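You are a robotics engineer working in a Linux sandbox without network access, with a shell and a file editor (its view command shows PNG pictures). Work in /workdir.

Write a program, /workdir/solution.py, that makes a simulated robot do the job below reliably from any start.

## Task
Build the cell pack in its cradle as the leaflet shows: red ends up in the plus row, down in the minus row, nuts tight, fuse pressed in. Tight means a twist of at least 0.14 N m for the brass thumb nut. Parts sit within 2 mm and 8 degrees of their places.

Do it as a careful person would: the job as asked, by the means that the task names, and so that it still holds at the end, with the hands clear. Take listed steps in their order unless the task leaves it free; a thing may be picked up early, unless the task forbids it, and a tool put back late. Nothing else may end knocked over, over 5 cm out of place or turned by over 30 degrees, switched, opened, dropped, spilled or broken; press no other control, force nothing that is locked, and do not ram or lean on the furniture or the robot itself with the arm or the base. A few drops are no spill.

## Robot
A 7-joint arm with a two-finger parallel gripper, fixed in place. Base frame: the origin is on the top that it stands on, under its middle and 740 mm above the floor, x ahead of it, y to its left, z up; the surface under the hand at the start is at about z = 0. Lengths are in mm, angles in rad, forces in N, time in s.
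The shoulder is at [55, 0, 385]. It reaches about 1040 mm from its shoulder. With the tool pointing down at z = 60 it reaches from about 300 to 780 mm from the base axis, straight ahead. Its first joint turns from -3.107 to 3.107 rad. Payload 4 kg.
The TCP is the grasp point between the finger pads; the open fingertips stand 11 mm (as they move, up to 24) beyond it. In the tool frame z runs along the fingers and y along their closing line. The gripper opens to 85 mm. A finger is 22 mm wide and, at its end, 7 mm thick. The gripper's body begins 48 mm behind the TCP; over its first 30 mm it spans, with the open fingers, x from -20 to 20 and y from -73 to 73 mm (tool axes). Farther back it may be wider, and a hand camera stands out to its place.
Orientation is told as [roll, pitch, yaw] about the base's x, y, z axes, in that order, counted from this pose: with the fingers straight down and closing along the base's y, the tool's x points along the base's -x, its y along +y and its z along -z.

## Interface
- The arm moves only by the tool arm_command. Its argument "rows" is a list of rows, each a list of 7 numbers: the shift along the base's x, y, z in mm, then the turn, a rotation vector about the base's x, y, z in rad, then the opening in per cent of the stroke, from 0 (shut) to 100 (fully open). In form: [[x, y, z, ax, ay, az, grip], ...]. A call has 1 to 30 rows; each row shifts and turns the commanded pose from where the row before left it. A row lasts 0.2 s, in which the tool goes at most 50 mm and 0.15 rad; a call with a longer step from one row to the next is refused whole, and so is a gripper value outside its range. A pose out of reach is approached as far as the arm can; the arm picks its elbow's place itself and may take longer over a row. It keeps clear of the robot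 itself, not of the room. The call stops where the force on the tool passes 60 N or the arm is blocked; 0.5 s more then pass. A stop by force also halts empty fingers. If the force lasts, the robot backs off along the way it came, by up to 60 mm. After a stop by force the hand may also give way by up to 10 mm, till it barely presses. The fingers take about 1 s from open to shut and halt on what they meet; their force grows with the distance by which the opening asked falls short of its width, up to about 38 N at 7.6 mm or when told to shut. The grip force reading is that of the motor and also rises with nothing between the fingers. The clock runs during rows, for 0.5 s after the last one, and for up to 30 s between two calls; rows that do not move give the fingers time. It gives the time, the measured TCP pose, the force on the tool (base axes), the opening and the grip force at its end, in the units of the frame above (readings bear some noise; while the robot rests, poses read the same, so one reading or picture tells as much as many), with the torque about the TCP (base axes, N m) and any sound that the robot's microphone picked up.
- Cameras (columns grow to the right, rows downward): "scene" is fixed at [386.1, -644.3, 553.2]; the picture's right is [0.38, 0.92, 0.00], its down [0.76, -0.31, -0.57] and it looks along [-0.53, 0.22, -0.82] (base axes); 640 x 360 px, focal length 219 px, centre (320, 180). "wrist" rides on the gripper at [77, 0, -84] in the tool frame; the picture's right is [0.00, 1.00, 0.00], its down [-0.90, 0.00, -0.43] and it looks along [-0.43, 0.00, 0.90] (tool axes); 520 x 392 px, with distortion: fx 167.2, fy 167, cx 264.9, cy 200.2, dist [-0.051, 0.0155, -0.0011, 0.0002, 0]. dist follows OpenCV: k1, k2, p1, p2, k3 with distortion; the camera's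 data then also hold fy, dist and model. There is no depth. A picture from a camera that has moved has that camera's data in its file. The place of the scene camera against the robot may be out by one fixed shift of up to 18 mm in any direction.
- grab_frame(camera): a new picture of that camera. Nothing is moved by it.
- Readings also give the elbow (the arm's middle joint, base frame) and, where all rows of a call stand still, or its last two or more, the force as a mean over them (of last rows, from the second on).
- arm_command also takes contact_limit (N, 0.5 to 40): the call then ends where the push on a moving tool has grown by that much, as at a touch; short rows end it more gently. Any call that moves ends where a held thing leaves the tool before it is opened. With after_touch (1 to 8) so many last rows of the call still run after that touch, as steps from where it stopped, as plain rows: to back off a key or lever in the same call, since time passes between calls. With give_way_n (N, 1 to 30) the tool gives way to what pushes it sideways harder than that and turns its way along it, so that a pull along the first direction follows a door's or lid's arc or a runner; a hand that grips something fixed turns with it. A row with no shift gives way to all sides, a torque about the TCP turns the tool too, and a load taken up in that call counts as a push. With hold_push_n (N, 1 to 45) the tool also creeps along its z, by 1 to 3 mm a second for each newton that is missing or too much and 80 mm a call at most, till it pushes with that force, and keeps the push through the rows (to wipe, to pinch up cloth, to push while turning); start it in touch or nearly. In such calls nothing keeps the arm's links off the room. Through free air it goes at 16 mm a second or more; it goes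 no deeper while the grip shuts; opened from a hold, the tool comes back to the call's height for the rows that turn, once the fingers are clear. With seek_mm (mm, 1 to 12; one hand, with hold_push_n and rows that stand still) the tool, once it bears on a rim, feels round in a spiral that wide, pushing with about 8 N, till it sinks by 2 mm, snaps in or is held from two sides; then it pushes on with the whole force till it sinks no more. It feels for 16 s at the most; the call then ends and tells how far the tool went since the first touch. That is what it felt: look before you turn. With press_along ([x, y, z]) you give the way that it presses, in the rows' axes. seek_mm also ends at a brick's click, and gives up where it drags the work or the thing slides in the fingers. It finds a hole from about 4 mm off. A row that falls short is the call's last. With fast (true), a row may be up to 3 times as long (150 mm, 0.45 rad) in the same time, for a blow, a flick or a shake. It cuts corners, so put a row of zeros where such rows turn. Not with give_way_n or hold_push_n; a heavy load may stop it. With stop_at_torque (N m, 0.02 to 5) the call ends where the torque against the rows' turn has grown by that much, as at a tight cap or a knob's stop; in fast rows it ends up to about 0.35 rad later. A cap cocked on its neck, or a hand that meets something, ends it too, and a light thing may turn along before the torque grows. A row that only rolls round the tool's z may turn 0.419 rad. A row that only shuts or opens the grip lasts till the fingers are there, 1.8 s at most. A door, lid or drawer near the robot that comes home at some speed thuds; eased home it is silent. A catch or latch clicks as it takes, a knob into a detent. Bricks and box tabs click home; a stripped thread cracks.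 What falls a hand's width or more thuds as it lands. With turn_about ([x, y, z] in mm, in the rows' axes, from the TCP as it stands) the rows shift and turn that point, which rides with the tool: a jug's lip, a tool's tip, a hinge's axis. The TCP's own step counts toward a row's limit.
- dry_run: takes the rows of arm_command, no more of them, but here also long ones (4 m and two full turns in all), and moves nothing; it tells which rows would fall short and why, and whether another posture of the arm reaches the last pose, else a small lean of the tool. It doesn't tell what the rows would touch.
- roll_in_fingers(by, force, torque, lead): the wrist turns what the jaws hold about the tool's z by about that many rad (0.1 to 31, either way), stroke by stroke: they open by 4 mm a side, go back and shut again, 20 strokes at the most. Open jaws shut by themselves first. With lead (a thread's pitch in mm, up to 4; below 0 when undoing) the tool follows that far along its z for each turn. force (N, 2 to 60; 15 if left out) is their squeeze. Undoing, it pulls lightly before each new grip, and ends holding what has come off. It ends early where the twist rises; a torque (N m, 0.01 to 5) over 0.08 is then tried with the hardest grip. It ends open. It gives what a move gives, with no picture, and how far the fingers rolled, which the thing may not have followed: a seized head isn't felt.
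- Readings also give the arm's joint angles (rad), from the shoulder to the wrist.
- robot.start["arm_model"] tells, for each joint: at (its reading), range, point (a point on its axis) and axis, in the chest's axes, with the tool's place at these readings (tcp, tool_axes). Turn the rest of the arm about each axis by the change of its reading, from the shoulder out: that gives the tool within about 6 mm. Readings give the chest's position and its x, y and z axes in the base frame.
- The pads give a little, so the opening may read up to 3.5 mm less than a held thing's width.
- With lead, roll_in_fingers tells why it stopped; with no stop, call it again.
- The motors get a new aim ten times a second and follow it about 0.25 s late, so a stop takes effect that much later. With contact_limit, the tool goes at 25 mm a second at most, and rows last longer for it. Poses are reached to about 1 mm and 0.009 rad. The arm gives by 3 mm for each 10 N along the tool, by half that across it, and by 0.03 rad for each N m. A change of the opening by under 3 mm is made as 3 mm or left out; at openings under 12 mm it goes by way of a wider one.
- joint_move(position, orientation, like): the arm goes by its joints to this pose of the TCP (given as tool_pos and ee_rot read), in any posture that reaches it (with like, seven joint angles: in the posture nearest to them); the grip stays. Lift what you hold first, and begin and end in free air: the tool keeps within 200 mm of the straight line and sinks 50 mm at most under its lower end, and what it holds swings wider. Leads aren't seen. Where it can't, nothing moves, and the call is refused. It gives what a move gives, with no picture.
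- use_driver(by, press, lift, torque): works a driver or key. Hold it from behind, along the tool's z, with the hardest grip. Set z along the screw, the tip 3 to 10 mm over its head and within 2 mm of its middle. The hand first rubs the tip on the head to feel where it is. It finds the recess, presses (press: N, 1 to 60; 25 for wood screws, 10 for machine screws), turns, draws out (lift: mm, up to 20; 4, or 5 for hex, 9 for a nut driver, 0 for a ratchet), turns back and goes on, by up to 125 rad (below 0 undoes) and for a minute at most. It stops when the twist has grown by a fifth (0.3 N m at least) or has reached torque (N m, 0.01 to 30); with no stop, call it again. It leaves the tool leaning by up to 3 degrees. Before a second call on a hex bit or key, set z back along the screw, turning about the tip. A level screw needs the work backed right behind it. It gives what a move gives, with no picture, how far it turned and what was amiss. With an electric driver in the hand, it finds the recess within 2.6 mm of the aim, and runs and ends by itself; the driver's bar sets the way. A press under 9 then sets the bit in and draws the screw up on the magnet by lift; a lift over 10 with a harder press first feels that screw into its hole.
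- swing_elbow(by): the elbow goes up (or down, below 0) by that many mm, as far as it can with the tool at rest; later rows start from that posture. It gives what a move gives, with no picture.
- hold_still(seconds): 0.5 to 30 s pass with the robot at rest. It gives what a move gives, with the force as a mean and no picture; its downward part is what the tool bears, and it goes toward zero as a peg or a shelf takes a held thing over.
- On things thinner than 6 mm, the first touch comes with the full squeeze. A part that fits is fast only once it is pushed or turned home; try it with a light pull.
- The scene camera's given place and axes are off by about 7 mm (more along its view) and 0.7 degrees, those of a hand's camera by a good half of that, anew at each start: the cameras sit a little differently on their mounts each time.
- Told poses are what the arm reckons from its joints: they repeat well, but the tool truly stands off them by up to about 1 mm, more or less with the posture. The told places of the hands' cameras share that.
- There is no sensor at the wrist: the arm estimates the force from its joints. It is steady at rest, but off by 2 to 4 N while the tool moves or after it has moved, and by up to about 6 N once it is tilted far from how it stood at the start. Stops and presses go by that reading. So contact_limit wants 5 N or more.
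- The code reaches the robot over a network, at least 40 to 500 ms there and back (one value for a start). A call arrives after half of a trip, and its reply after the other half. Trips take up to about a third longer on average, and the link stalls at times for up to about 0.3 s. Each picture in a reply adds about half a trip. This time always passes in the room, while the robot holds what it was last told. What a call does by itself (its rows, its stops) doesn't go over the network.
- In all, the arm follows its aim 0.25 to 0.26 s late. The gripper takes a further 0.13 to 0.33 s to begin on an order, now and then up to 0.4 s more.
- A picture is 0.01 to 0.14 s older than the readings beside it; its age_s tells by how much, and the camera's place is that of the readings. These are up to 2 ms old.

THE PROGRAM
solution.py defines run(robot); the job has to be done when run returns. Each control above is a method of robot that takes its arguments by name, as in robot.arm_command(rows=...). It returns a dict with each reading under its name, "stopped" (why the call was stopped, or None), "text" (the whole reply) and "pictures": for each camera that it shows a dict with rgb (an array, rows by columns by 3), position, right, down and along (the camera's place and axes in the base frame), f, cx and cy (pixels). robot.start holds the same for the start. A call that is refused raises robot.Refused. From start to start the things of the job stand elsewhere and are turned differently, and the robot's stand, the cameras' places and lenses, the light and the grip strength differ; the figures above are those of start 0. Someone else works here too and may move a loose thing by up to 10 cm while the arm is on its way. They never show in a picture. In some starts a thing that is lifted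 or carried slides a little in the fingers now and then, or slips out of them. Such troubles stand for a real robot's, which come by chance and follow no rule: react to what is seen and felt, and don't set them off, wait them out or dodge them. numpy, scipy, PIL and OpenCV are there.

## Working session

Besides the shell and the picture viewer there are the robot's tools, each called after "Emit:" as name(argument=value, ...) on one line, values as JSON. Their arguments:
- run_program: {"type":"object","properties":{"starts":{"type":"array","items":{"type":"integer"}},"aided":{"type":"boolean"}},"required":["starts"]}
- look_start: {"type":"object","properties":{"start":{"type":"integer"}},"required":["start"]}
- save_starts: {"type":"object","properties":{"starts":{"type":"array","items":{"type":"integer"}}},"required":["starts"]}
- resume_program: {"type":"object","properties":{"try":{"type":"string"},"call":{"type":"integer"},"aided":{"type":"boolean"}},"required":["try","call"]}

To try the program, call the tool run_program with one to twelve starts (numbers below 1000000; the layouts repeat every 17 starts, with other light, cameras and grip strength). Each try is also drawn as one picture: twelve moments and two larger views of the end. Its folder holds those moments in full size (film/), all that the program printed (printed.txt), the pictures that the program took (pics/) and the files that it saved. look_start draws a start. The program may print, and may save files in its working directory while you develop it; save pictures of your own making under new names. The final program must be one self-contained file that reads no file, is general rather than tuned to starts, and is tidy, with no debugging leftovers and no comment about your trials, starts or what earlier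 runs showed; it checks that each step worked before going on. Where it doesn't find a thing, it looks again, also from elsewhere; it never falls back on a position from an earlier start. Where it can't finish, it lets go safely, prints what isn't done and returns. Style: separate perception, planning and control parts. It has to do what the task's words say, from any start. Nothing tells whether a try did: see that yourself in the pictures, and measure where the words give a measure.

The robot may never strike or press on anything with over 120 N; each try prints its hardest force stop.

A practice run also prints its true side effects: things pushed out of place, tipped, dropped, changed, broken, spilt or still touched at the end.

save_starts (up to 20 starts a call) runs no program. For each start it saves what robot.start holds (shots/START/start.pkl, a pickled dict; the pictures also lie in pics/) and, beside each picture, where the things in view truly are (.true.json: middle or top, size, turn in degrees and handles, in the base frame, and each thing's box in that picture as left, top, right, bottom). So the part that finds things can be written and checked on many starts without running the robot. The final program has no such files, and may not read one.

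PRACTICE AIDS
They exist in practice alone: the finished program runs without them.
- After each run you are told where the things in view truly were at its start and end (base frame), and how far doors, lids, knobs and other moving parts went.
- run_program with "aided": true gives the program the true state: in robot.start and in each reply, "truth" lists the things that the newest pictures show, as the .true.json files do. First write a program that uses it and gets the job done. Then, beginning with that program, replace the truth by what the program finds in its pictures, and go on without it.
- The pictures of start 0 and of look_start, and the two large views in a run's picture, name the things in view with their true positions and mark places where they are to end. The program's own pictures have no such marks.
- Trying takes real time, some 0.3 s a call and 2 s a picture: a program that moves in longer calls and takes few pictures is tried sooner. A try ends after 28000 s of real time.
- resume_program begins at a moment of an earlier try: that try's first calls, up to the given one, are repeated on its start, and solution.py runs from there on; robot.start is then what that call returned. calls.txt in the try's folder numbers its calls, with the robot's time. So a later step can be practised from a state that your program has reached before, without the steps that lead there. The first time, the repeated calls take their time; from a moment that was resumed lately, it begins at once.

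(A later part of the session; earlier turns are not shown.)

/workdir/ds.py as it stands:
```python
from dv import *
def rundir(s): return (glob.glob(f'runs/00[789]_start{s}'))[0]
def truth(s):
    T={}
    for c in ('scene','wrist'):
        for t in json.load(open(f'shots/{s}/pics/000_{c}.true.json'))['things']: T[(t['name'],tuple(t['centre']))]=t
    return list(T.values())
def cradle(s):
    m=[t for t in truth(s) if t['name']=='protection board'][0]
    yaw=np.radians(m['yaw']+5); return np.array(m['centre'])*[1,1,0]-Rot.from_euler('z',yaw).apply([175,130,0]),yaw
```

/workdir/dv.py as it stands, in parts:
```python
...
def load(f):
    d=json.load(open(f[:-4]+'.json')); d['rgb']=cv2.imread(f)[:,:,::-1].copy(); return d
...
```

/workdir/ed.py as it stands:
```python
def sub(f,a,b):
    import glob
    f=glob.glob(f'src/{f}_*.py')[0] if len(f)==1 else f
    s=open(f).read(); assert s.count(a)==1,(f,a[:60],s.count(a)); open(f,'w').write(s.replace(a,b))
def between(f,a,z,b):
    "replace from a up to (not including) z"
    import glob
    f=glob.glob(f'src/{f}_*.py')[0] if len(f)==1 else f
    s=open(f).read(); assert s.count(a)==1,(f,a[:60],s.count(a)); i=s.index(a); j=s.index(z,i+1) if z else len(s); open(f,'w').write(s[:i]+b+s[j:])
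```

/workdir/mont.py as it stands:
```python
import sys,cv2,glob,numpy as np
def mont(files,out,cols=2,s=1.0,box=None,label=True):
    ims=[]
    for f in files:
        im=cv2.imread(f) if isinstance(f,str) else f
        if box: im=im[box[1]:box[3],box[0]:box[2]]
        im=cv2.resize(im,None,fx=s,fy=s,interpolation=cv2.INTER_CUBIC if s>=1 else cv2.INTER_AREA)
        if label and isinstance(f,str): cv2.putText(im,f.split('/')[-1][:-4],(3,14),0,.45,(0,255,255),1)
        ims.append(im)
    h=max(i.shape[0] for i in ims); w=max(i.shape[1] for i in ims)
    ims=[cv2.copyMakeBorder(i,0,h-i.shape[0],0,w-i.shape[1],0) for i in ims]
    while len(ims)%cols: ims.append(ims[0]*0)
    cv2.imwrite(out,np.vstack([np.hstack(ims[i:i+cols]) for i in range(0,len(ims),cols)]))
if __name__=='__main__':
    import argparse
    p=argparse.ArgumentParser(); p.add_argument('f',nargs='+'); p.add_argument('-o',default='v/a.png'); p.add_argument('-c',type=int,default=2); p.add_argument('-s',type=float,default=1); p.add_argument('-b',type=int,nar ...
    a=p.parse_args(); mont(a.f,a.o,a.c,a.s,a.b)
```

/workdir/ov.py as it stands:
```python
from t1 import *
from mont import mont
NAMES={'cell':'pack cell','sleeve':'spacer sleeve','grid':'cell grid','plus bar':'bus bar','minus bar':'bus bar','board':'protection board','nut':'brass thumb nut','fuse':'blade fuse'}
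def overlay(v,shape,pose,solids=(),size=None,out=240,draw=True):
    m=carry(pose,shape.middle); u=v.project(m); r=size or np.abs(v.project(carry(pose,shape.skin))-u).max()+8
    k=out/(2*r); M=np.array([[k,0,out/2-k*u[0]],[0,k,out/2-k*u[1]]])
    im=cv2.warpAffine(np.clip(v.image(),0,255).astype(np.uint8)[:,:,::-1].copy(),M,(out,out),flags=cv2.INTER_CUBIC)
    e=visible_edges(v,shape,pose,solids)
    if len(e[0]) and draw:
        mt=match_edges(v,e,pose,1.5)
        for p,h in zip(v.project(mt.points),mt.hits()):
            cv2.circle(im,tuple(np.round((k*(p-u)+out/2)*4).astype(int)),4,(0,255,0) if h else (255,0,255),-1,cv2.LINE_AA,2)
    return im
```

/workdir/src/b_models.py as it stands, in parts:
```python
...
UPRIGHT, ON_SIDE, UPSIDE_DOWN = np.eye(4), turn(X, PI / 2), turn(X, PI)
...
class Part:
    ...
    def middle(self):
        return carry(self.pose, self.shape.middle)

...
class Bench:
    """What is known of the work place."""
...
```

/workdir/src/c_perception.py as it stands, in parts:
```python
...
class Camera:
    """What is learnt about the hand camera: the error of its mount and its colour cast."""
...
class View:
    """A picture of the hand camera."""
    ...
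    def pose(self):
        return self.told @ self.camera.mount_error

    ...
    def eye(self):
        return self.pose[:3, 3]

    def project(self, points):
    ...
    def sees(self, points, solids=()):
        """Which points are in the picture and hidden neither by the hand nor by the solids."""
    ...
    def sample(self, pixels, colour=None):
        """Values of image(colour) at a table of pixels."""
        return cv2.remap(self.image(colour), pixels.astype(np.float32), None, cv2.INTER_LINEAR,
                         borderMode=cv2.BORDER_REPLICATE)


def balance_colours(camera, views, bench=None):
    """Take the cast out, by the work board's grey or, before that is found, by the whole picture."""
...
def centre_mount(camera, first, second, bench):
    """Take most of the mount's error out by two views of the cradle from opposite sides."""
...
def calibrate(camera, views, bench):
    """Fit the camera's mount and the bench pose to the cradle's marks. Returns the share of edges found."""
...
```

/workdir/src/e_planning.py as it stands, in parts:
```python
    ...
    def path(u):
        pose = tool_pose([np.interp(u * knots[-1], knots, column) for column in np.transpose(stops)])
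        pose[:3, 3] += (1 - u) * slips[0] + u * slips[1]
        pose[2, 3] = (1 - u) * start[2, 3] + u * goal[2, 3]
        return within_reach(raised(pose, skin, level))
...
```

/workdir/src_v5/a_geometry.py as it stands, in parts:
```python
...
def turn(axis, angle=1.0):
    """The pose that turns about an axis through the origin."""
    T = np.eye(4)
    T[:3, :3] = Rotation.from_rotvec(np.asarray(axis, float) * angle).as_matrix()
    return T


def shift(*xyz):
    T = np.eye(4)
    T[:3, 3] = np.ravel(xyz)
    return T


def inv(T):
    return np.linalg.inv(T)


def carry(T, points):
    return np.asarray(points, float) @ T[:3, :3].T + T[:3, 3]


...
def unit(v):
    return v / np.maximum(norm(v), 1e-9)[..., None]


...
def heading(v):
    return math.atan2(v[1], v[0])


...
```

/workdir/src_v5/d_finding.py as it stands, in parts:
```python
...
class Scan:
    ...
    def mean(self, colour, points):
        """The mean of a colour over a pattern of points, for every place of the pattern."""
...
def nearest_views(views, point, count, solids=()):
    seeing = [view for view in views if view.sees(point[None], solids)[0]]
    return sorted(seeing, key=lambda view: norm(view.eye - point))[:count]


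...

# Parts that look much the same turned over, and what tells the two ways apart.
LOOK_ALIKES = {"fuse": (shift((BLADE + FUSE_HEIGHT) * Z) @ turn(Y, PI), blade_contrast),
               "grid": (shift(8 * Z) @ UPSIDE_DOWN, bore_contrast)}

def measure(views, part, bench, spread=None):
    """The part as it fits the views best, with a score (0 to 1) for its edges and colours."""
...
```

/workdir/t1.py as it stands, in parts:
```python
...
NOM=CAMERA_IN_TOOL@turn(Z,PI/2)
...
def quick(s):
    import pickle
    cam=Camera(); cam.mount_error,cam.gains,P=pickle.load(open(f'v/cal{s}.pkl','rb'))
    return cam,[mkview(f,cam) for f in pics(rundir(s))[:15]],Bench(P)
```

```bash
cd /workdir; export OMP_NUM_THREADS=1 OPENBLAS_NUM_THREADS=1; (timeout 400 python tplan.py 0 1 2 3 4 5 6 7 > v/p1.txt 2>&1 &) ; timeout 400 python tplan.py 8 9 10 11 12 13 14 15 16 > v/p2.txt 2>&1; sleep 5; cat v/p1.txt v/p2.txt
```

```text
0 c0.1 c0.1 c0.8(8/8) c1.4(8/8) c0.9 c1.0 c1.0 c1.1 s1.1 s3.7(25/25) g4.2(9/0) p2.0 m2.2(5/0) b3.5 n0.9 n0.9 STAGE-f14.2(10/10) f8.2(50/40) 15s
1 c0.0 c0.8(8/8) c1.0(8/8) c2.1(16/16) c1.0 c1.0 c1.8(8/8) c1.8(8/8) s1.0 s1.8(8/8) g2.3(8/0) p2.5 m2.0 b3.6 n0.7 n0.7 f7.6(50/40) 13s
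2 c0.1 c0.1 c0.3 c0.9 c1.0 c1.0 c1.1 c1.1 s1.0 s1.1 g0.9 p2.1 m2.3 b3.6 n0.7 n0.7 STAGE-f16.4(40/5) f8.4(50/40) 21s
3 STAGE-c12.3(10/10) c8.2(50/40) c0.2 c1.0(8/8) c2.2(8/8) c1.0 c1.0 c1.8(8/8) c2.5(8/8) s1.0 STAGE-s11.4(40/40) s1.1 g1.0 p2.5 m2.2 b3.6 n0.7 n0.8 f10.0(40/50) 25s
4 c0.1 c0.2 c0.6 c1.0(8/8) c1.0 c1.0 c1.8(8/8) c1.8(8/8) s1.0 s1.1 g0.9 p2.3 m2.4(19/0) b3.6 n0.7 n0.8 f7.9(50/40) 14s
5 c0.1 c0.2 c0.3 c1.7(16/16) c1.0 c1.0 c1.8(8/8) c1.8(8/8) s1.0 s1.1 g1.5(5/0) p2.3 m2.0 b3.6 n0.7 n1.0 f8.0(40/50) 14s
6 c0.1 c0.4 c1.0(8/8) c1.0 c1.0 c1.0 c1.8(8/8) c1.8(8/8) s1.0 s1.1 g1.7(6/0) p2.1 m2.4 b3.6 n0.7 n0.8 f8.1(40/50) 14s
7 c0.1 c0.2 c0.3 c0.6 c1.0 c1.0 c1.8(8/8) c1.8(8/8) s1.0 s1.7(8/8) g1.3(6/0) p2.3 m2.3(14/0) b3.6 n0.9 n0.9 STAGE-f13.5 f8.7(50/40) 19s
8 c0.1 c0.1 c0.3 c0.3 c1.0 c1.0 c1.0 c1.1 s1.8(8/8) s2.4(8/8) g0.8 STAGE-p11.6(16/51) p2.2 m2.5(21/0) b3.5 n0.7 n1.4 f11.1(30/60) 12s
9 c0.1 c0.2 c0.3 c0.7 c1.0 c1.0 c1.8(8/8) c1.8(8/8) s1.0 s3.1(16/16) g2.3(8/0) p3.1 m2.0 b3.6 n0.7 n0.8 f10.9(30/60) 13s
10 c0.1 c0.2 c0.9(8/8) c1.0(8/8) c1.0 c1.0 c1.8(8/8) c1.8(8/8) s1.0 s1.1 g1.6(7/0) p2.5 m2.2 b3.6 n0.7 n0.7 STAGE-f24.6(6/30) f8.7(50/40) 28s
11 c0.1 c0.7(8/8) c0.9(8/8) c1.0(8/8) c1.0 c1.0 c1.8(8/8) c1.8(8/8) s1.0 s2.7(16/16) g0.9 p2.1 m2.4 b3.6 n0.7 n0.8 STAGE-f16.6 f8.7(50/40) 24s
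12 c0.1 c0.2 c0.3 c0.3 c1.0 c1.0 c1.8(8/8) c1.8(8/8) s1.0 s1.7(8/8) g2.0 p3.2 m2.1 b3.6 n0.7 n0.8 f10.2(30/60) 13s
13 c0.1 c0.1 c0.3 c1.7(8/8) c1.0 c1.0 c1.1 c1.1 s1.0 s1.4 g1.2 p2.1 m2.2 b3.6 n0.7 n0.8 STAGE-f13.6(19/0) f8.4(50/40) 16s
14 c0.1 c0.2 c1.5(16/16) c1.8(8/8) c1.0 c1.0 c2.6(16/16) c4.7(16/16) s1.1 s4.4(25/25) g0.9(5/0) p2.3 m2.4(4/0) b3.6 n0.7 n1.8 f9.5(30/60) 16s
15 c8.7(40/50) c0.1 c0.3 c0.3 c1.0 c1.0 c1.8(8/8) c1.8(8/8) s1.0 s3.4(25/25) g2.5(7/0) STAGE-p6.7(8/30) p2.2 m2.0 b3.6 n0.7 n0.7 f10.0(40/50) 15s
16 c0.1 c0.1 c0.3 c0.4 c1.0 c1.0 c1.1 c1.1 s1.0 STAGE-s10.2(30/51) s1.0 g2.6(11/0) p3.3 m3.2 b3.5 n0.7 STAGE-n3.9(8/8) n0.7 f6.4(34/40) 12s
```

Emit:
run_program(starts=[105,117,110,118,104,112])

```text
start 105: the program ran to its end; ended at 5903 s after 1040 calls; force stops 0; side effects: none; picture: runs/028_start105/film.png
truly, at the start (base frame, mm): pack cell middle [235.0, 161.0, 43.0], turned -120.0 degrees; pack cell middle [144.0, 251.0, 43.0], turned 0.0 degrees; pack cell middle [186.0, 209.0, 43.0], turned 0.0 degrees; pack cell middle [60.0, 286.0, 43.0], turned 69.0 degrees; pack cell middle [474.0, 209.0, 43.0], turned 0.0 degrees; pack cell middle [750.0, 209.0, 9.0], turned 94.0 degrees; pack cell middle [304.0, 197.0, 43.0], turned 74.0 degrees; pack cell middle [516.0, 251.0, 43.0], turned 0.0 degrees; spacer sleeve middle [85.0, 220.0, 32.0], turned 0.0 degrees; bus bar middle [155.0, 300.0, 18.0], turned 25.0 degrees; spacer sleeve middle [618.0, 187.0, 32.0], turned -67.0 degrees; bus bar middle [170.0, 444.0, 18.0], turned -167.0 degrees; cell grid middle [324.0, 388.0, 23.0], turned -20.0 degrees; protection board middle [505.0, 385.0, 23.0], turned -5.0 degrees; brass thumb nut middle [354.0, 440.0, 15.0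], turned 118.0 degrees; brass thumb nut middle [483.0, 309.0, 15.0], turned -131.0 degrees
truly, at the end (base frame, mm): pack cell middle [317.0, 270.0, 49.0], turned -74.0 degrees; pack cell middle [364.0, 270.0, 49.0], turned 120.0 degrees; pack cell middle [294.0, 270.0, 49.0], turned -25.0 degrees; pack cell middle [340.0, 270.0, 49.0], turned -38.0 degrees; bus bar middle [329.0, 240.0, 89.0], turned 0.0 degrees; bus bar middle [329.0, 270.0, 89.0], turned 180.0 degrees; cell grid middle [329.0, 255.0, 78.0], turned 0.0 degrees; protection board middle [329.0, 255.0, 90.0], turned 0.0 degrees; brass thumb nut middle [353.0, 440.0, 15.0], turned 118.0 degrees; brass thumb nut middle [387.0, 255.0, 92.0], turned 88.0 degrees; blade fuse middle [565.0, 286.0, 13.0], turned -34.0 degrees; cell holder middle [329.0, 255.0, 53.0], turned 0.0 degrees; cell pack work board middle [329.0, 305.0, 13.0], turned 0.0 degrees; cell pack leaflet middle [299.0, 578.0, 133.0], turned -1.0 degrees
Looking again: the arm can't get to its next pose.
Looking again: the board slipped out of the fingers.
Looking again: the nut slipped out of the fingers.
Looking again: the nut 2 didn't come tight (None).
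Looking again: the nut 2 didn't come tight (None).
Looking again: the nut 2 didn't come tight (None).
Looking again: the nut 2 didn't come tight (None).
Looking again: the nut 2 didn't come tight (None).
Looking again: the nut 2 didn't come tight (None).
Looking again: the nut 2 didn't come tight (None).
Looking again: the nut 2 didn't come tight (None).
Looking again: the nut 2 didn't come tight (None).
Looking again: the nut 2 didn't come tight (None).
Looking again: the nut 2 didn't come tight (None).
Looking again: the nut 2 didn't come tight (None).
Looking again: the nut 2 didn't come tight (None).
Stopped: no way was found to bring the nut to its place. Not done: nut 1, nut 2, fuse.

start 117: the program ran to its end; ended at 1008 s after 340 calls; force stops 0; side effects: none; picture: runs/028_start117/film.png
truly, at the start (base frame, mm): pack cell middle [324.0, 104.0, 9.0], turned -173.0 degrees; pack cell middle [194.0, 251.0, 43.0], turned 0.0 degrees; pack cell middle [236.0, 209.0, 43.0], turned 0.0 degrees; pack cell middle [90.0, 325.0, 43.0], turned -168.0 degrees; pack cell middle [524.0, 209.0, 43.0], turned 0.0 degrees; pack cell middle [677.0, 169.0, 43.0], turned -149.0 degrees; pack cell middle [434.0, 157.0, 43.0], turned 35.0 degrees; pack cell middle [566.0, 251.0, 43.0], turned 0.0 degrees; spacer sleeve middle [191.0, 136.0, 22.0], turned 110.0 degrees; bus bar middle [211.0, 313.0, 16.0], turned -170.0 degrees; spacer sleeve middle [647.0, 211.0, 32.0], turned 45.0 degrees; bus bar middle [190.0, 385.0, 25.0], turned -4.0 degrees; cell grid middle [350.0, 394.0, 20.0], turned -46.0 degrees; protection board middle [555.0, 385.0, 23.0], turned -5.0 degrees; brass thumb nut middle [508.0, 309.0, 15.0], turned 171.0 degrees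; brass thumb nut middle [595.0, 315.0, 15.0], turned 0.0 degrees
truly, at the end (base frame, mm): pack cell middle [369.0, 240.0, 49.0], turned 78.0 degrees; pack cell middle [392.0, 240.0, 49.0], turned 101.0 degrees; pack cell middle [346.0, 241.0, 49.0], turned -158.0 degrees; pack cell middle [415.0, 240.0, 49.0], turned 7.0 degrees; bus bar middle [381.0, 241.0, 89.0], turned 179.0 degrees; bus bar middle [381.0, 271.0, 89.0], turned -1.0 degrees; cell grid middle [381.0, 255.0, 78.0], turned 179.0 degrees; protection board middle [380.0, 255.0, 90.0], turned -1.0 degrees; blade fuse middle [381.0, 255.0, 98.0], turned -1.0 degrees; cell holder middle [380.0, 255.0, 53.0], turned -1.0 degrees; cell pack work board middle [380.0, 305.0, 13.0], turned 0.0 degrees; cell pack leaflet middle [380.0, 572.0, 133.0], turned 0.0 degrees; yellow small plug middle [-1.0, 206.0, 9.0], turned 180.0 degrees; yellow lead middle [-1.0, 347.0, 7.0]
The cell pack is built.

start 110: the program ran to its end; ended at 1204 s after 411 calls; force stops 0; side effects: none; picture: runs/028_start110/film.png
truly, at the start (base frame, mm): pack cell middle [427.0, 145.0, 33.0], turned -56.0 degrees; pack cell middle [244.0, 251.0, 43.0], turned 0.0 degrees; pack cell middle [286.0, 209.0, 43.0], turned 0.0 degrees; pack cell middle [326.0, 262.0, 43.0], turned 111.0 degrees; pack cell middle [574.0, 209.0, 43.0], turned 0.0 degrees; pack cell middle [704.0, 137.0, 33.0], turned 76.0 degrees; pack cell middle [615.0, 123.0, 33.0], turned -128.0 degrees; pack cell middle [616.0, 251.0, 43.0], turned 0.0 degrees; spacer sleeve middle [230.0, 168.0, 32.0], turned -147.0 degrees; bus bar middle [225.0, 305.0, 16.0], turned 12.0 degrees; spacer sleeve middle [769.0, 198.0,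 32.0], turned -30.0 degrees; bus bar middle [271.0, 395.0, 22.0], turned -175.0 degrees; cell grid middle [425.0, 375.0, 23.0], turned 3.0 degrees; protection board middle [605.0, 385.0, 23.0], turned -5.0 degrees; brass thumb nut middle [454.0, 310.0, 15.0], turned -152.0 degrees; brass thumb nut middle [526.0, 306.0, 15.0], turned 61.0 degrees
truly, at the end (base frame, mm): pack cell middle [419.0, 240.0, 49.0], turned -70.0 degrees; pack cell middle [443.0, 240.0, 49.0], turned 66.0 degrees; pack cell middle [466.0, 240.0, 49.0], turned 57.0 degrees; pack cell middle [397.0, 240.0, 49.0], turned -146.0 degrees; bus bar middle [432.0, 240.0, 89.0], turned 0.0 degrees; spacer sleeve middle [372.0, 256.0, 50.0], turned -52.0 degrees; bus bar middle [432.0, 270.0, 89.0], turned 180.0 degrees; cell grid middle [431.0, 255.0, 78.0], turned 0.0 degrees; protection board middle [431.0, 255.0, 90.0], turned 0.0 degrees; blade fuse middle [431.0, 255.0, 98.0], turned -2.0 degrees; cell holder middle [431.0, 255.0, 53.0], turned 0.0 degrees; cell pack work board middle [430.0, 305.0, 13.0], turned 0.0 degrees; cell pack leaflet middle [415.0, 573.0, 133.0], turned 0.0 degrees; yellow small plug middle [49.0, 206.0, 9.0], turned 180.0 degrees; yellow lead middle [49.0, 347.0, 7.0]
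Looking again: the nut 1 didn't come tight (the jaws are shut, and hold nothing).
Looking again: the fuse doesn't go in.
The cell pack is built.

start 118: the program ran to its end; ended at 1287 s after 401 calls; force stops 0; side effects: none; picture: runs/028_start118/film.png
truly, at the start (base frame, mm): pack cell middle [321.0, 170.0, 43.0], turned -49.0 degrees; pack cell middle [244.0, 251.0, 43.0], turned 0.0 degrees; pack cell middle [286.0, 209.0, 43.0], turned 0.0 degrees; pack cell middle [145.0, 286.0, 43.0], turned -137.0 degrees; pack cell middle [574.0, 209.0, 43.0], turned 0.0 degrees; pack cell middle [670.0, 182.0, 43.0], turned -179.0 degrees; pack cell middle [598.0, 159.0, 43.0], turned -163.0 degrees; pack cell middle [616.0, 251.0, 43.0], turned 0.0 degrees; spacer sleeve middle [277.0, 133.0, 11.0], turned 147.0 degrees; bus bar middle [238.0, 356.0, 18.0], turned 170.0 degrees; spacer sleeve middle [535.0, 268.0, 32.0], turned -156.0 degrees; bus bar middle [227.0, 409.0, 18.0], turned 161.0 degrees; cell grid middle [388.0, 373.0, 21.0], turned 103.0 degrees; protection board middle [605.0, 385.0, 23.0], turned -5.0 degrees; brass thumb nut middle [635.0, 449.0, 15.0], turned 173.0 degrees; brass thumb nut middle [515.0, 310.0, 15.0], turned -69.0 degrees
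truly, at the end (base frame, mm): pack cell middle [442.0, 270.0, 49.0], turned -60.0 degrees; pack cell middle [419.0, 271.0, 49.0], turned -31.0 degrees; bus bar middle [431.0, 240.0, 89.0], turned 179.0 degrees; bus bar middle [431.0, 271.0, 89.0], turned 179.0 degrees; cell grid middle [431.0, 255.0, 78.0], turned -1.0 degrees; protection board middle [430.0, 255.0, 90.0], turned -1.0 degrees; brass thumb nut middle [372.0, 256.0, 92.0], turned 91.0 degrees; brass thumb nut middle [488.0, 254.0, 92.0], turned -151.0 degrees; blade fuse middle [430.0, 255.0, 98.0], turned 0.0 degrees; cell holder middle [430.0, 255.0, 53.0], turned -1.0 degrees; cell pack work board middle [430.0, 305.0, 13.0], turned 0.0 degrees; cell pack leaflet middle [430.0, 572.0, 133.0], turned 0.0 degrees; yellow small plug middle [49.0, 206.0, 9.0], turned -180.0 degrees; yellow lead middle [49.0, 347.0, 7.0]
Looking again: the minus bar slipped out of the fingers.
The cell pack is built.

start 104: the program ran to its end; ended at 1072 s after 363 calls; force stops 0; side effects: none; picture: runs/028_start104/film.png
truly, at the start (base frame, mm): pack cell middle [320.0, 132.0, 33.0], turned 178.0 degrees; pack cell middle [244.0, 251.0, 43.0], turned 0.0 degrees; pack cell middle [286.0, 209.0, 43.0], turned 0.0 degrees; pack cell middle [239.0, 290.0, 43.0], turned 77.0 degrees; pack cell middle [574.0, 209.0, 43.0], turned 0.0 degrees; pack cell middle [650.0, 280.0, 43.0], turned -71.0 degrees; pack cell middle [419.0, 183.0, 43.0], turned -33.0 degrees; pack cell middle [616.0, 251.0, 43.0], turned 0.0 degrees; spacer sleeve middle [321.0, 225.0, 32.0], turned 14.0 degrees; bus bar middle [240.0, 330.0, 25.0], turned 5.0 degrees; spacer sleeve middle [650.0, 193.0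, 32.0], turned 151.0 degrees; bus bar middle [268.0, 434.0, 18.0], turned -27.0 degrees; cell grid middle [425.0, 375.0, 23.0], turned 3.0 degrees; protection board middle [605.0, 385.0, 23.0], turned -5.0 degrees; brass thumb nut middle [540.0, 329.0, 15.0], turned -85.0 degrees; brass thumb nut middle [645.0, 315.0, 15.0], turned 0.0 degrees
truly, at the end (base frame, mm): pack cell middle [442.0, 270.0, 49.0], turned -60.0 degrees; pack cell middle [396.0, 271.0, 49.0], turned -47.0 degrees; pack cell middle [465.0, 270.0, 49.0], turned -25.0 degrees; pack cell middle [419.0, 270.0, 49.0], turned -33.0 degrees; spacer sleeve middle [373.0, 256.0, 50.0], turned -27.0 degrees; bus bar middle [431.0, 240.0, 89.0], turned -1.0 degrees; spacer sleeve middle [489.0, 255.0, 50.0], turned 141.0 degrees; bus bar middle [431.0, 271.0, 89.0], turned 179.0 degrees; cell grid middle [431.0, 255.0, 78.0], turned -1.0 degrees; protection board middle [430.0, 255.0, 90.0], turned -1.0 degrees; brass thumb nut middle [372.0, 256.0, 92.0], turned -159.0 degrees; brass thumb nut middle [488.0, 254.0, 92.0], turned -69.0 degrees; blade fuse middle [431.0, 256.0, 98.0], turned -1.0 degrees; cell holder middle [430.0, 255.0, 53.0], turned -1.0 degrees; cell pack work board middle [430.0, 305.0, 13.0], turned 0.0 degrees; cell pack leaflet middle [430.0, 572.0, 133.0], turned 0.0 degrees
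Looking again: the plus bar slipped out of the fingers.
Looking again: the minus bar slipped out of the fingers.
The cell pack is built.

start 112: the program ran to its end; ended at 1108 s after 347 calls; force stops 0; side effects: none; picture: runs/028_start112/film.png
truly, at the start (base frame, mm): pack cell middle [319.0, 109.0, 33.0], turned -60.0 degrees; pack cell middle [194.0, 251.0, 43.0], turned 0.0 degrees; pack cell middle [236.0, 209.0, 43.0], turned 0.0 degrees; pack cell middle [236.0, 251.0, 43.0], turned 0.0 degrees; pack cell middle [524.0, 209.0, 43.0], turned 0.0 degrees; pack cell middle [711.0, 313.0, 43.0], turned -171.0 degrees; pack cell middle [380.0, 167.0, 43.0], turned -145.0 degrees; pack cell middle [566.0, 251.0, 43.0], turned 0.0 degrees; spacer sleeve middle [452.0, 177.0, 32.0], turned 63.0 degrees; bus bar middle [185.0, 301.0, 18.0], turned -173.0 degrees; spacer sleeve middle [608.0, 273.0, 32.0], turned 119.0 degrees; bus bar middle [242.0, 412.0, 18.0], turned -60.0 degrees; cell grid middle [380.0, 405.0, 22.0], turned 30.0 degrees; protection board middle [555.0, 385.0, 23.0], turned -5.0 degrees; brass thumb nut middle [540.0, 315.0, 15.0], turned 0.0 degrees; brass thumb nut middle [595.0, 315.0, 15.0], turned 0.0 degrees
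truly, at the end (base frame, mm): bus bar middle [380.0, 241.0, 89.0], turned 179.0 degrees; bus bar middle [380.0, 271.0, 89.0], turned 180.0 degrees; protection board middle [380.0, 255.0, 90.0], turned -1.0 degrees; brass thumb nut middle [322.0, 256.0, 92.0], turned -64.0 degrees; brass thumb nut middle [438.0, 254.0, 92.0], turned -72.0 degrees; blade fuse middle [381.0, 255.0, 98.0], turned -1.0 degrees; cell pack work board middle [380.0, 305.0, 13.0], turned 0.0 degrees; cell pack leaflet middle [380.0, 572.0, 133.0], turned 0.0 degrees; yellow small plug middle [-1.0, 206.0, 9.0], turned 180.0 degrees; yellow lead middle [-1.0, 347.0, 7.0]
Looking again: the fingers didn't get the fuse.
The cell pack is built.
```

```bash
cd /workdir; cd runs/028_start105; ls; awk '{print $1,$2,$4}' calls.txt | grep -n roll | head -20 | tr '\n' ';'; echo; n=$(grep -n roll calls.txt | head -1 | cut -d: -f1); sed -n "$((n-50)),$((n+22))p" calls.txt | cut -c1-60 | tr '\n' ';'; for r in ../028_*; do echo; ls -ld --time-style=full-iso $r $r/printed.txt $r/solution.py| cut -c25-; done
```

```text
calls.txt
film
film.png
pics
printed.txt
solution.py
370:370 876.3 roll_in_fingers;372:372 921.4 roll_in_fingers;374:374 957.0 roll_in_fingers;376:376 1002.5 roll_in_fingers;378:378 1038.1 roll_in_fingers;380:380 1083.2 roll_in_fingers;382:382 1119.1 roll_in_fingers;384:384 1164.0 roll_in_fingers;408:408 1243.0 roll_in_fingers;410:410 1288.8 roll_in_fingers;412:412 1324.1 roll_in_fingers;414:414 1369.2 roll_in_fingers;416:416 1405.3 roll_in_fingers;418:418 1450.1 roll_in_fingers;420:420 1486.1 roll_in_fingers;422:422 1530.7 roll_in_fingers;470:470 1660.9 roll_in_fingers;472:472 1705.7 roll_in_fingers;474:474 1741.4 roll_in_fingers;476:476 1786.6 roll_in_fingers;
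320 733.8 s arm_command;321 734.1 s grab_frame;322 738.3 s arm_command;323 738.7 s grab_frame;324 743.1 s arm_command;325 743.5 s grab_frame;326 747.0 s swing_elbow;327 752.2 s arm_command;328 752.5 s grab_frame;329 758.3 s arm_command;330 760.7 s arm_command;331 764.2 s arm_command;332 764.5 s grab_frame;333 765.8 s arm_command;334 767.2 s arm_command;335 770.4 s arm_command;336 772.0 s arm_command;337 773.4 s arm_command;338 773.7 s grab_frame;339 777.2 s arm_command;340 777.5 s grab_frame;341 783.4 s arm_command;342 785.2 s arm_command;343 787.7 s arm_command;344 789.3 s arm_command;345 793.0 s arm_command;346 793.3 s grab_frame;347 795.5 s arm_command;348 795.9 s grab_frame;349 798.1 s arm_command;350 798.4 s grab_frame;351 800.6 s arm_command;352 801.0 s grab_frame;353 807.4 s arm_command;354 807.7 s grab_frame;355 809.9 s arm_command;356 810.2 s grab_frame;357 812.4 s arm_command;358 812.7 s grab_frame;359 816.3 s arm_command;360 816.5 s grab_frame;361 823.4 s arm_command;362 823.7 s grab_frame;363 829.4 s arm_command;364 831.4 s arm_command;365 835.5 s arm_command;366 835.9 s grab_frame;367 837.1 s arm_command;368 838.6 s arm_command;369 842.0 s arm_command;370 876.3 s roll_in_fingers;371 877.3 s arm_command;372 921.4 s roll_in_fingers;373 922.4 s arm_command;374 957.0 s roll_in_fingers;375 958.1 s arm_command;376 1002.5 s roll_in_fingers;377 1003.5 s arm_command;378 1038.1 s roll_in_fingers;379 1039.1 s arm_command;380 1083.2 s roll_in_fingers;381 1084.2 s arm_command;382 1119.1 s roll_in_fingers;383 1120.2 s arm_command;384 1164.0 s roll_in_fingers;385 1165.0 s arm_command;386 1166.5 s arm_command;387 1167.9 s arm_command;388 1174.6 s arm_command;389 1174.9 s grab_frame;390 1177.1 s arm_command;391 1177.4 s grab_frame;392 1179.6 s arm_command;
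   4096 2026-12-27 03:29:36.960753271 +0000 ../028_start104
    137 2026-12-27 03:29:12.224752367 +0000 ../028_start104/printed.txt
 102960 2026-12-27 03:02:51.633598261 +0000 ../028_start104/solution.py

   4096 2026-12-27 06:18:48.421124298 +0000 ../028_start105
    905 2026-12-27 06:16:07.310164525 +0000 ../028_start105/printed.txt
 102960 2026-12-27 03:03:35.057772113 +0000 ../028_start105/solution.py

   4096 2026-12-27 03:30:52.928756047 +0000 ../028_start110
    145 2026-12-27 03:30:26.740755090 +0000 ../028_start110/printed.txt
 102960 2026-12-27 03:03:34.621830219 +0000 ../028_start110/solution.py

   4096 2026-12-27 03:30:11.084754518 +0000 ../028_start112
     72 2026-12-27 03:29:44.564753549 +0000 ../028_start112/printed.txt
 102960 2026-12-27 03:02:50.311722840 +0000 ../028_start112/solution.py

   4096 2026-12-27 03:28:59.908751916 +0000 ../028_start117
     24 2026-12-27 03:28:32.976750932 +0000 ../028_start117/printed.txt
 102960 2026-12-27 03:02:53.915578455 +0000 ../028_start117/solution.py

   4096 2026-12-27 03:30:59.100756273 +0000 ../028_start118
     81 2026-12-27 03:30:31.752755273 +0000 ../028_start118/printed.txt
 102960 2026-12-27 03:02:50.828393629 +0000 ../028_start118/solution.py
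```

View /workdir/runs/028_start105/film.png

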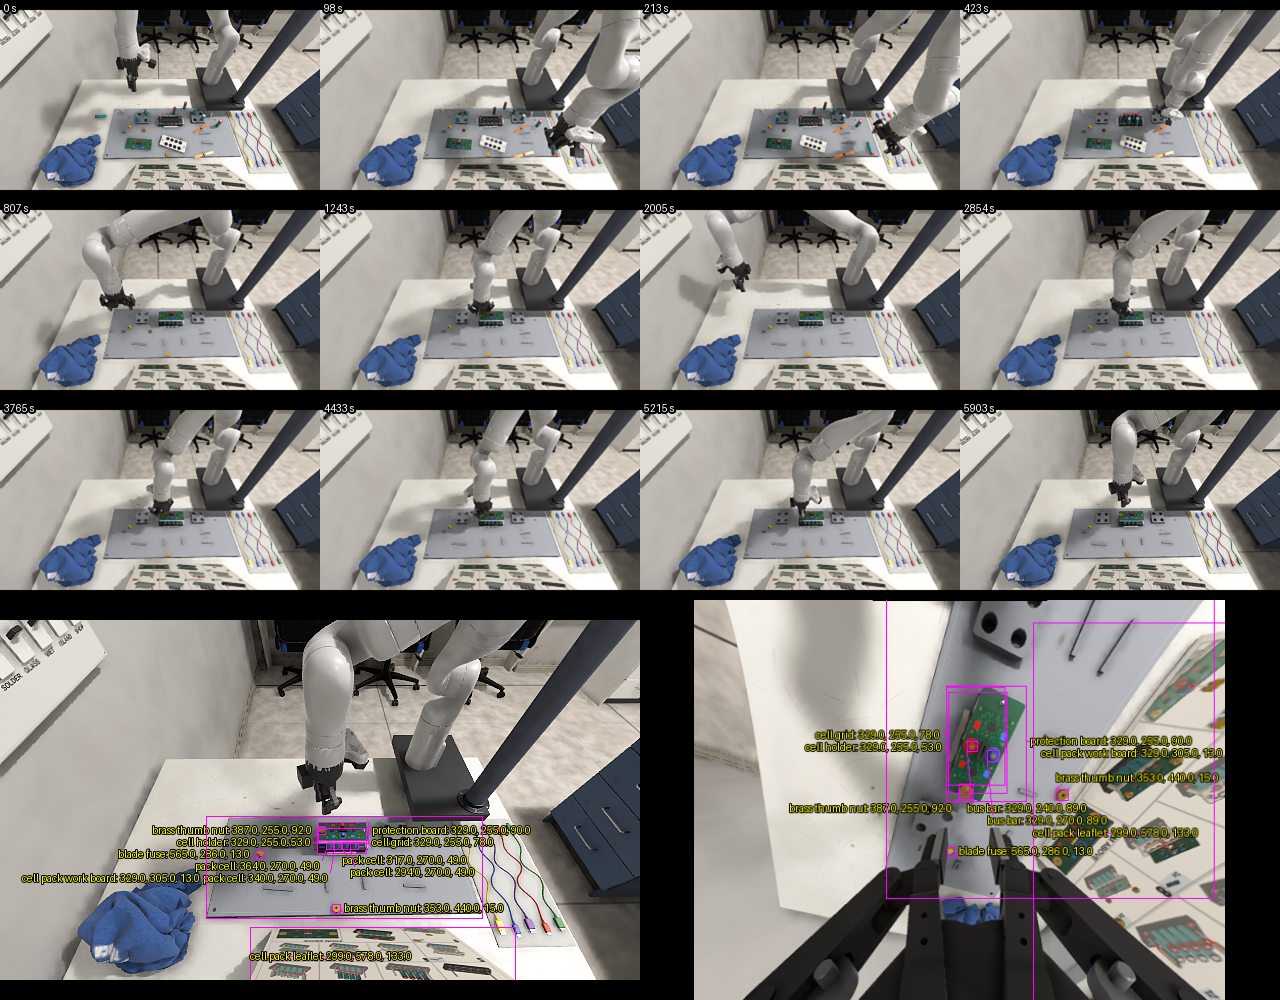

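```bash
cd /workdir; for r in runs/028_*; do echo -n "$r: "; awk '{d=$2-p; p=$2; if($4=="roll_in_fingers" && q2!="roll_in_fingers") printf "[#%s lower %.1f %.1f] ", $1, d2, d1; d2=d1; d1=d; q2=q1; q1=$4}' $r/calls.txt | cut -c1-150; echo; done; grep -A9 "^PLAN nut" runs/027_start12/log.txt | grep -E "^(PLAN nut|touch|seek|hand)" | cut -c1-130; python - <<'EOF'
import json,glob,numpy as np,cv2
from t1 import *
R='runs/028_start105/pics/'
def crop(n,p,r=22):
    f=glob.glob(R+'%03d_wrist.png'%n)
    if not f: return np.zeros((240,240,3),np.uint8)
    j=json.load(open(f[0][:-3]+'json')); im=cv2.imread(f[0]); j['rgb']=im
    v=View(j,Camera(),np.eye(4),85); u=v.project(np.array(p,float)) if p is not None else np.array([265,200.+0])
    if p is None:
        u=v.project(carry(v.told@inv(NOM),np.array([0,0,20.])))
    k=120/r; return cv2.warpAffine(im,np.array([[k,0,120-k*u[0]],[0,k,120-k*u[1]]]),(240,240),flags=cv2.INTER_CUBIC)
a=[crop(340,(483,309,18)),crop(362,None,70),crop(366,None,30),crop(338,(483,309,18))]
b=[crop(n,(387,255,95),26) for n in (389,391,393,405)]
cv2.imwrite('v/a.png',np.vstack([np.hstack(a),np.hstack(b)]))
EOF
```

```text
runs/028_start104: [#301 lower 1.3 3.2] [#322 lower 1.3 2.9] 

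runs/028_start105: [#370 lower 1.5 3.4] [#408 lower 2.8 1.9] [#470 lower 2.7 1.9] [#525 lower 2.8 2.1] [#580 lower 2.9 1.9] [#635 lower 2.9 1.8] [#690 lower 2.8 2.0] [#7

runs/028_start110: [#260 lower 1.3 3.3] [#281 lower 1.3 3.5] [#306 lower 2.6 1.7] 

runs/028_start112: [#236 lower 1.3 3.2] [#257 lower 1.3 2.5] 

runs/028_start117: [#274 lower 1.1 3.1] [#295 lower 1.1 3.0] 

runs/028_start118: [#308 lower 1.5 3.3] [#348 lower 1.5 3.3] 

PLAN nut 2 [575.4 320.9 15.0] cost 0.70 tilt 0.00 0.00 twist -0.05 -0.59 #964
PLAN nut 2 [527.6 300.9 15.0] cost 0.77 tilt 0.00 0.00 twist 0.53 -0.59 #993
PLAN nut 2 [443.9 279.3 92.4] cost 0.70 tilt 0.00 0.00 twist 0.16 -0.59 #1017
hand share 0.65 [-0.0 0.7 0.0][-0 -0 0] seat [0.4 -1.0] #1023
touch [0.1 -0.3 5.5][4 -2 -1] row 8: CONTACT F[-0.1 1.3 0.6] Tz 0.21 gap 19.1 t 2093.3 #1026 
PLAN nut 1 [98.0 426.5 15.0] cost 0.71 tilt 0.00 0.00 twist 0.05 -0.77 #1085
hand share 0.53 [-0.0 0.3 -0.0][-0 -0 -0] seat [0.1 0.0] #1092
touch [0.3 0.0 5.1][-0 0 -1] row 13: CONTACT F[-0.2 -0.9 -1.1] Tz 0.13 gap 19.4 t 2416.6 #1095 
```

View /workdir/v/a.png

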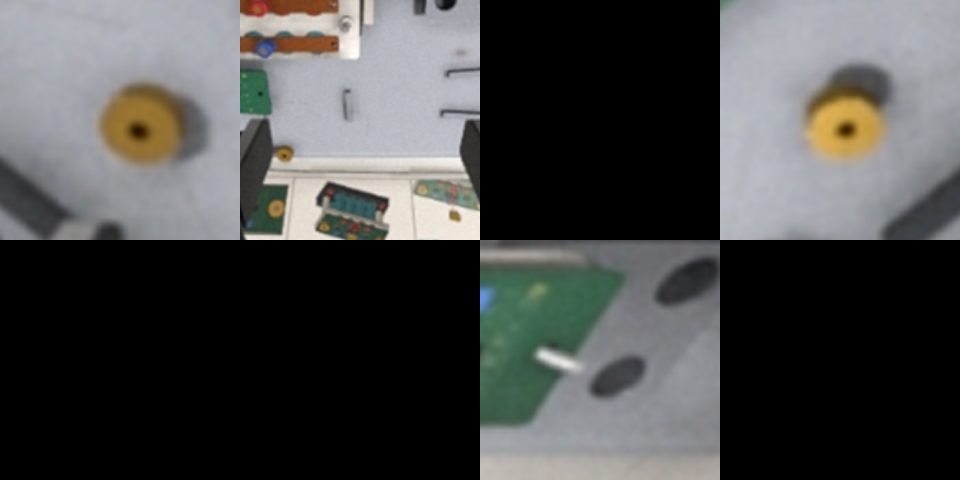

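```bash
cd /workdir; python - <<'EOF'
import json,glob,numpy as np,cv2,os
from t1 import *
R='runs/028_start105/'
files=sorted([f for f in glob.glob(R+'pics/*_wrist.png')],key=lambda f:int(os.path.basename(f).split('_')[0]))
grabs=[int(l.split()[0]) for l in open(R+'calls.txt') if 'grab_frame' in l]
print(len(files),len(grabs),[os.path.basename(f) for f in files[:3]])
F=dict(zip(grabs,files[len(files)-len(grabs):]))
def view(n):
    f=F[n]; j=json.load(open(f[:-3]+'json')); j['rgb']=cv2.imread(f); return View(j,Camera(),np.eye(4),85)
for n in grabs:
    if 336<n<470: v=view(n); print(n,(v.told@inv(NOM))[:3,3].round(0),end='; ')
def crop(n,p,r=22):
    v=view(n); u=v.project(np.array(p,float) if p is not None else carry(v.told@inv(NOM),np.array([0,0,25.])))
    k=120/r; return cv2.warpAffine(v.raw,np.array([[k,0,120-k*u[0]],[0,k,120-k*u[1]]]),(240,240),flags=cv2.INTER_CUBIC)
a=[crop(340,None,30),crop(346,None,90),crop(362,None,30),crop(366,None,30),crop(405,(387,255,95),26)]
b=[crop(n,(387,255,95),20) for n in [g for g in grabs if 386<g<404][:5]]
cv2.imwrite('v/a.png',np.vstack([np.hstack(a),np.hstack(b)]))
EOF
```

```text
315 314 ['000_wrist.png', '003_wrist.png', '005_wrist.png']
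338 [330. 256. 136.]; 340 [482. 309. 140.]; 346 [ 99. 286. 191.]; 348 [260. 286. 190.]; 350 [419. 286. 191.]; 352 [579. 285. 190.]; 354 [579. 276. 190.]; 356 [419. 276. 191.]; 358 [259. 276. 190.]; 360 [100. 276. 190.]; 362 [448. 315. 140.]; 366 [387. 256. 131.]; 389 [100. 286. 190.]; 391 [259. 286. 191.]; 393 [419. 287. 190.]; 395 [580. 286. 190.]; 397 [579. 277. 191.]; 399 [419. 276. 190.]; 401 [259. 277. 190.]; 403 [ 99. 277. 190.]; 405 [387. 256. 140.]; 427 [ 99. 286. 190.]; 429 [259. 286. 190.]; 431 [419. 286. 190.]; 433 [579. 286. 190.]; 435 [579. 276. 190.]; 437 [419. 276. 191.]; 439 [259. 276. 190.]; 441 [ 99. 276. 190.]; 444 [ 30. 367. 190.]; 446 [219. 366. 190.]; 448 [409. 366. 190.]; 450 [599. 366. 190.]; 452 [688. 116. 191.]; 454 [499. 116. 190.]; 456 [309. 116. 190.]; 458 [181. 237. 190.]; 460 [386. 255. 140.]; 462 [385. 256. 140.]; 464 [386. 256. 127.]; 466 [386. 255. 127.]; 
```

View /workdir/v/a.png

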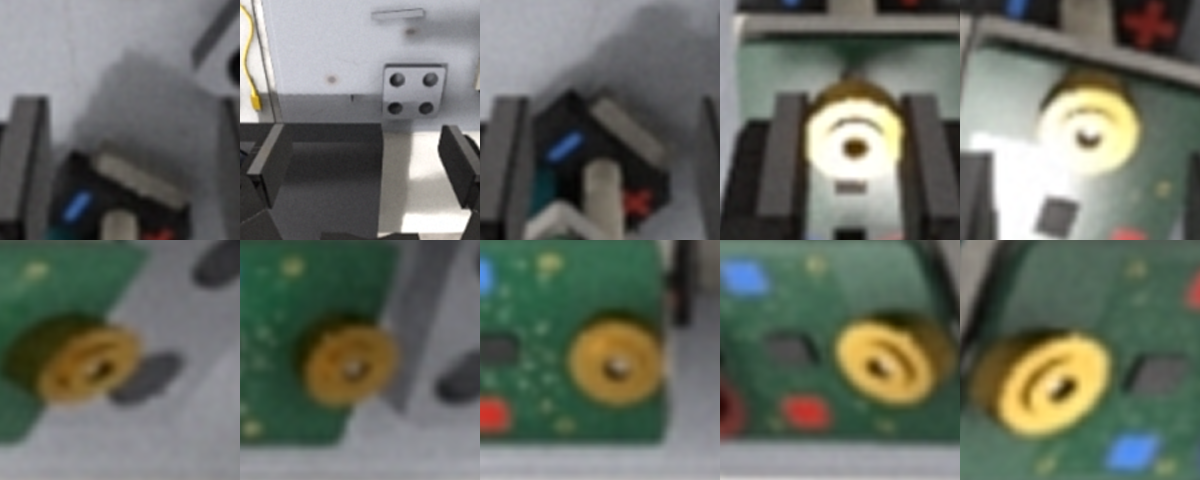

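```bash
cd /workdir; python - <<'EOF'
from ed import *
sub('d', '''# Parts that look much the same turned over''', '''def collar_contrast(views, pose):
    """How clearly the collar on a nut's underside shows, as a dark arc; below 0 if that side looks plain."""
    total = 0.0
    for view in views:
        sight = unit(carry(inv(pose), view.eye))
        arc = [carry(turn(Z, heading(sight) + angle), X) for angle in np.linspace(-0.9, 0.9, 7)]
        spots = carry(pose, np.multiply.outer(np.arange(2.5, 9.1, 0.5), arc) + Z)
        if -0.97 < sight[2] < -0.3 and view.sees(spots[:, 3]).all():
            levels = view.sample(view.project(spots)).mean((1, 2))
            dip = (np.minimum(levels[:-8], levels[8:]) - levels[4:-4]).max() / (levels.mean() + 1)
            total += np.clip(dip, 0, 0.2) - 0.05
    return total


# Parts that look much the same turned over''')
sub('d', '''               "grid": (shift(8 * Z) @ UPSIDE_DOWN, bore_contrast)}''', '''               "grid": (shift(8 * Z) @ UPSIDE_DOWN, bore_contrast),
               "nut": (shift(10 * Z) @ UPSIDE_DOWN, collar_contrast)}''')
EOF
cat > t20.py <<'EOF'
from ov import *
import json,os,pickle
OVER=shift(10*Z)@UPSIDE_DOWN
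def dips(vs,pose):
    return ' '.join('%d'%round(100*(collar_contrast([v],pose)+0.05)) if collar_contrast([v],pose)!=0 else '.' for v in vs)
for s in range(17):
    cam,vs,b=quick(s); out=[]
    for p in pickle.load(open(f'v/parts{s}.pkl','rb')):
        if p[0]=='nut':
            p=Part(*p); w=nearest_views(vs[2:],p.middle,6); pose=p.pose if p.pose[2,2]<0 else p.pose@OVER
            out.append(dips(w,pose))
    print(s,' | '.join(out))
R='runs/028_start105/'
files=sorted([f for f in glob.glob(R+'pics/*_wrist.png')],key=lambda f:int(os.path.basename(f).split('_')[0]))
grabs=[int(l.split()[0]) for l in open(R+'calls.txt') if 'grab_frame' in l]
F=dict(zip(grabs,files[1:])); cam=Camera()
def view(n,gap=85):
    f=F[n]; j=json.load(open(f[:-3]+'json')); j['rgb']=cv2.imread(f)[:,:,::-1].copy(); v=View(j,cam,np.eye(4),85); return View(j,cam,v.told@inv(NOM),gap)
vs=[view(n) for n in grabs[2:14]]; b=Bench(shift(329,255,0)); balance_colours(cam,vs,b); centre_mount(cam,vs[0],vs[-2],b); print(calibrate(cam,vs,b),b.pose[:3,3])
for ns,at in (((346,360),(448,315,10)),((389,403),(387,255,87)),((427,441),(387,255,87)),((444,458),(387,255,87)),((460,466),(387,255,87)),((346,360),(353,440,10)),((444,458),(353,440,10))):
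    w=nearest_views([view(n) for n in grabs if ns[0]<=n<=ns[1]],np.array(at,float),6)
    p=measure(w,Part('nut',shift(at)),b); pose=p.pose if p.pose[2,2]<0 else p.pose@OVER
    print(ns,p.middle.round(1),p.pose[2,2].round(2),'%.2f'%p.score,dips(w,pose))
EOF
timeout 200 python t20.py
```

```text
0 . 1 0 . 0 0 | 1 1 2 0 2 0
1 0 . 0 0 0 0 | 0 0 0 0 0 0
2 2 . 0 0 0 0 | 1 0 . 0 0 0
3 2 0 0 0 0 0 | 1 2 0 0 0 0
4 3 1 1 0 1 0 | 2 . 0 0 0 0
5 . 2 0 0 2 1 | 1 . 0 3 0 0
6 . 0 0 . 0 0 | 0 0 0 0 0 0
7 0 1 . 0 1 0 | 3 1 1 0 1 0
8 . 1 0 0 0 0 | 2 0 0 . 0 0
9 1 0 0 0 0 0 | . 0 0 . 0 0
10 2 0 1 0 0 0 | 1 . 0 0 0 0
11 1 0 0 1 0 0 | 0 0 0 0 0 0
12 0 0 0 0 0 0 | 0 0 0 0 0 0
13 0 0 0 0 0 0 | 0 0 0 0 0 0
14 0 . 0 0 0 0 | . 1 . 0 0 0
15 2 . 1 0 0 0 | 3 0 2 4 0 2
16 . 0 0 . 0 0 | 1 0 0 0 1 0
0.9448217317487266 [329.57268732 255.62463316   0.        ]
(346, 360) [447.9 315.3  12.9] 1.0 0.74 0 4 1 7 6 0
(389, 403) [386.5 256.1  90.5] -1.0 0.79 7 3 0 5 20 20
(427, 441) [386.4 254.9  90.6] -1.0 0.80 6 3 2 12 20 20
(444, 458) [385.9 255.6  90.5] -1.0 0.71 0 13 16
(460, 466) [386.1 255.4  91.2] -1.0 0.68 20 3 20 15
(346, 360) [353.9 439.6  14.6] 1.0 0.77 0 1 0 0 0 0
(444, 458) [353.3 440.6  15.1] 1.0 0.67 0 0 0 0 0 0
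```

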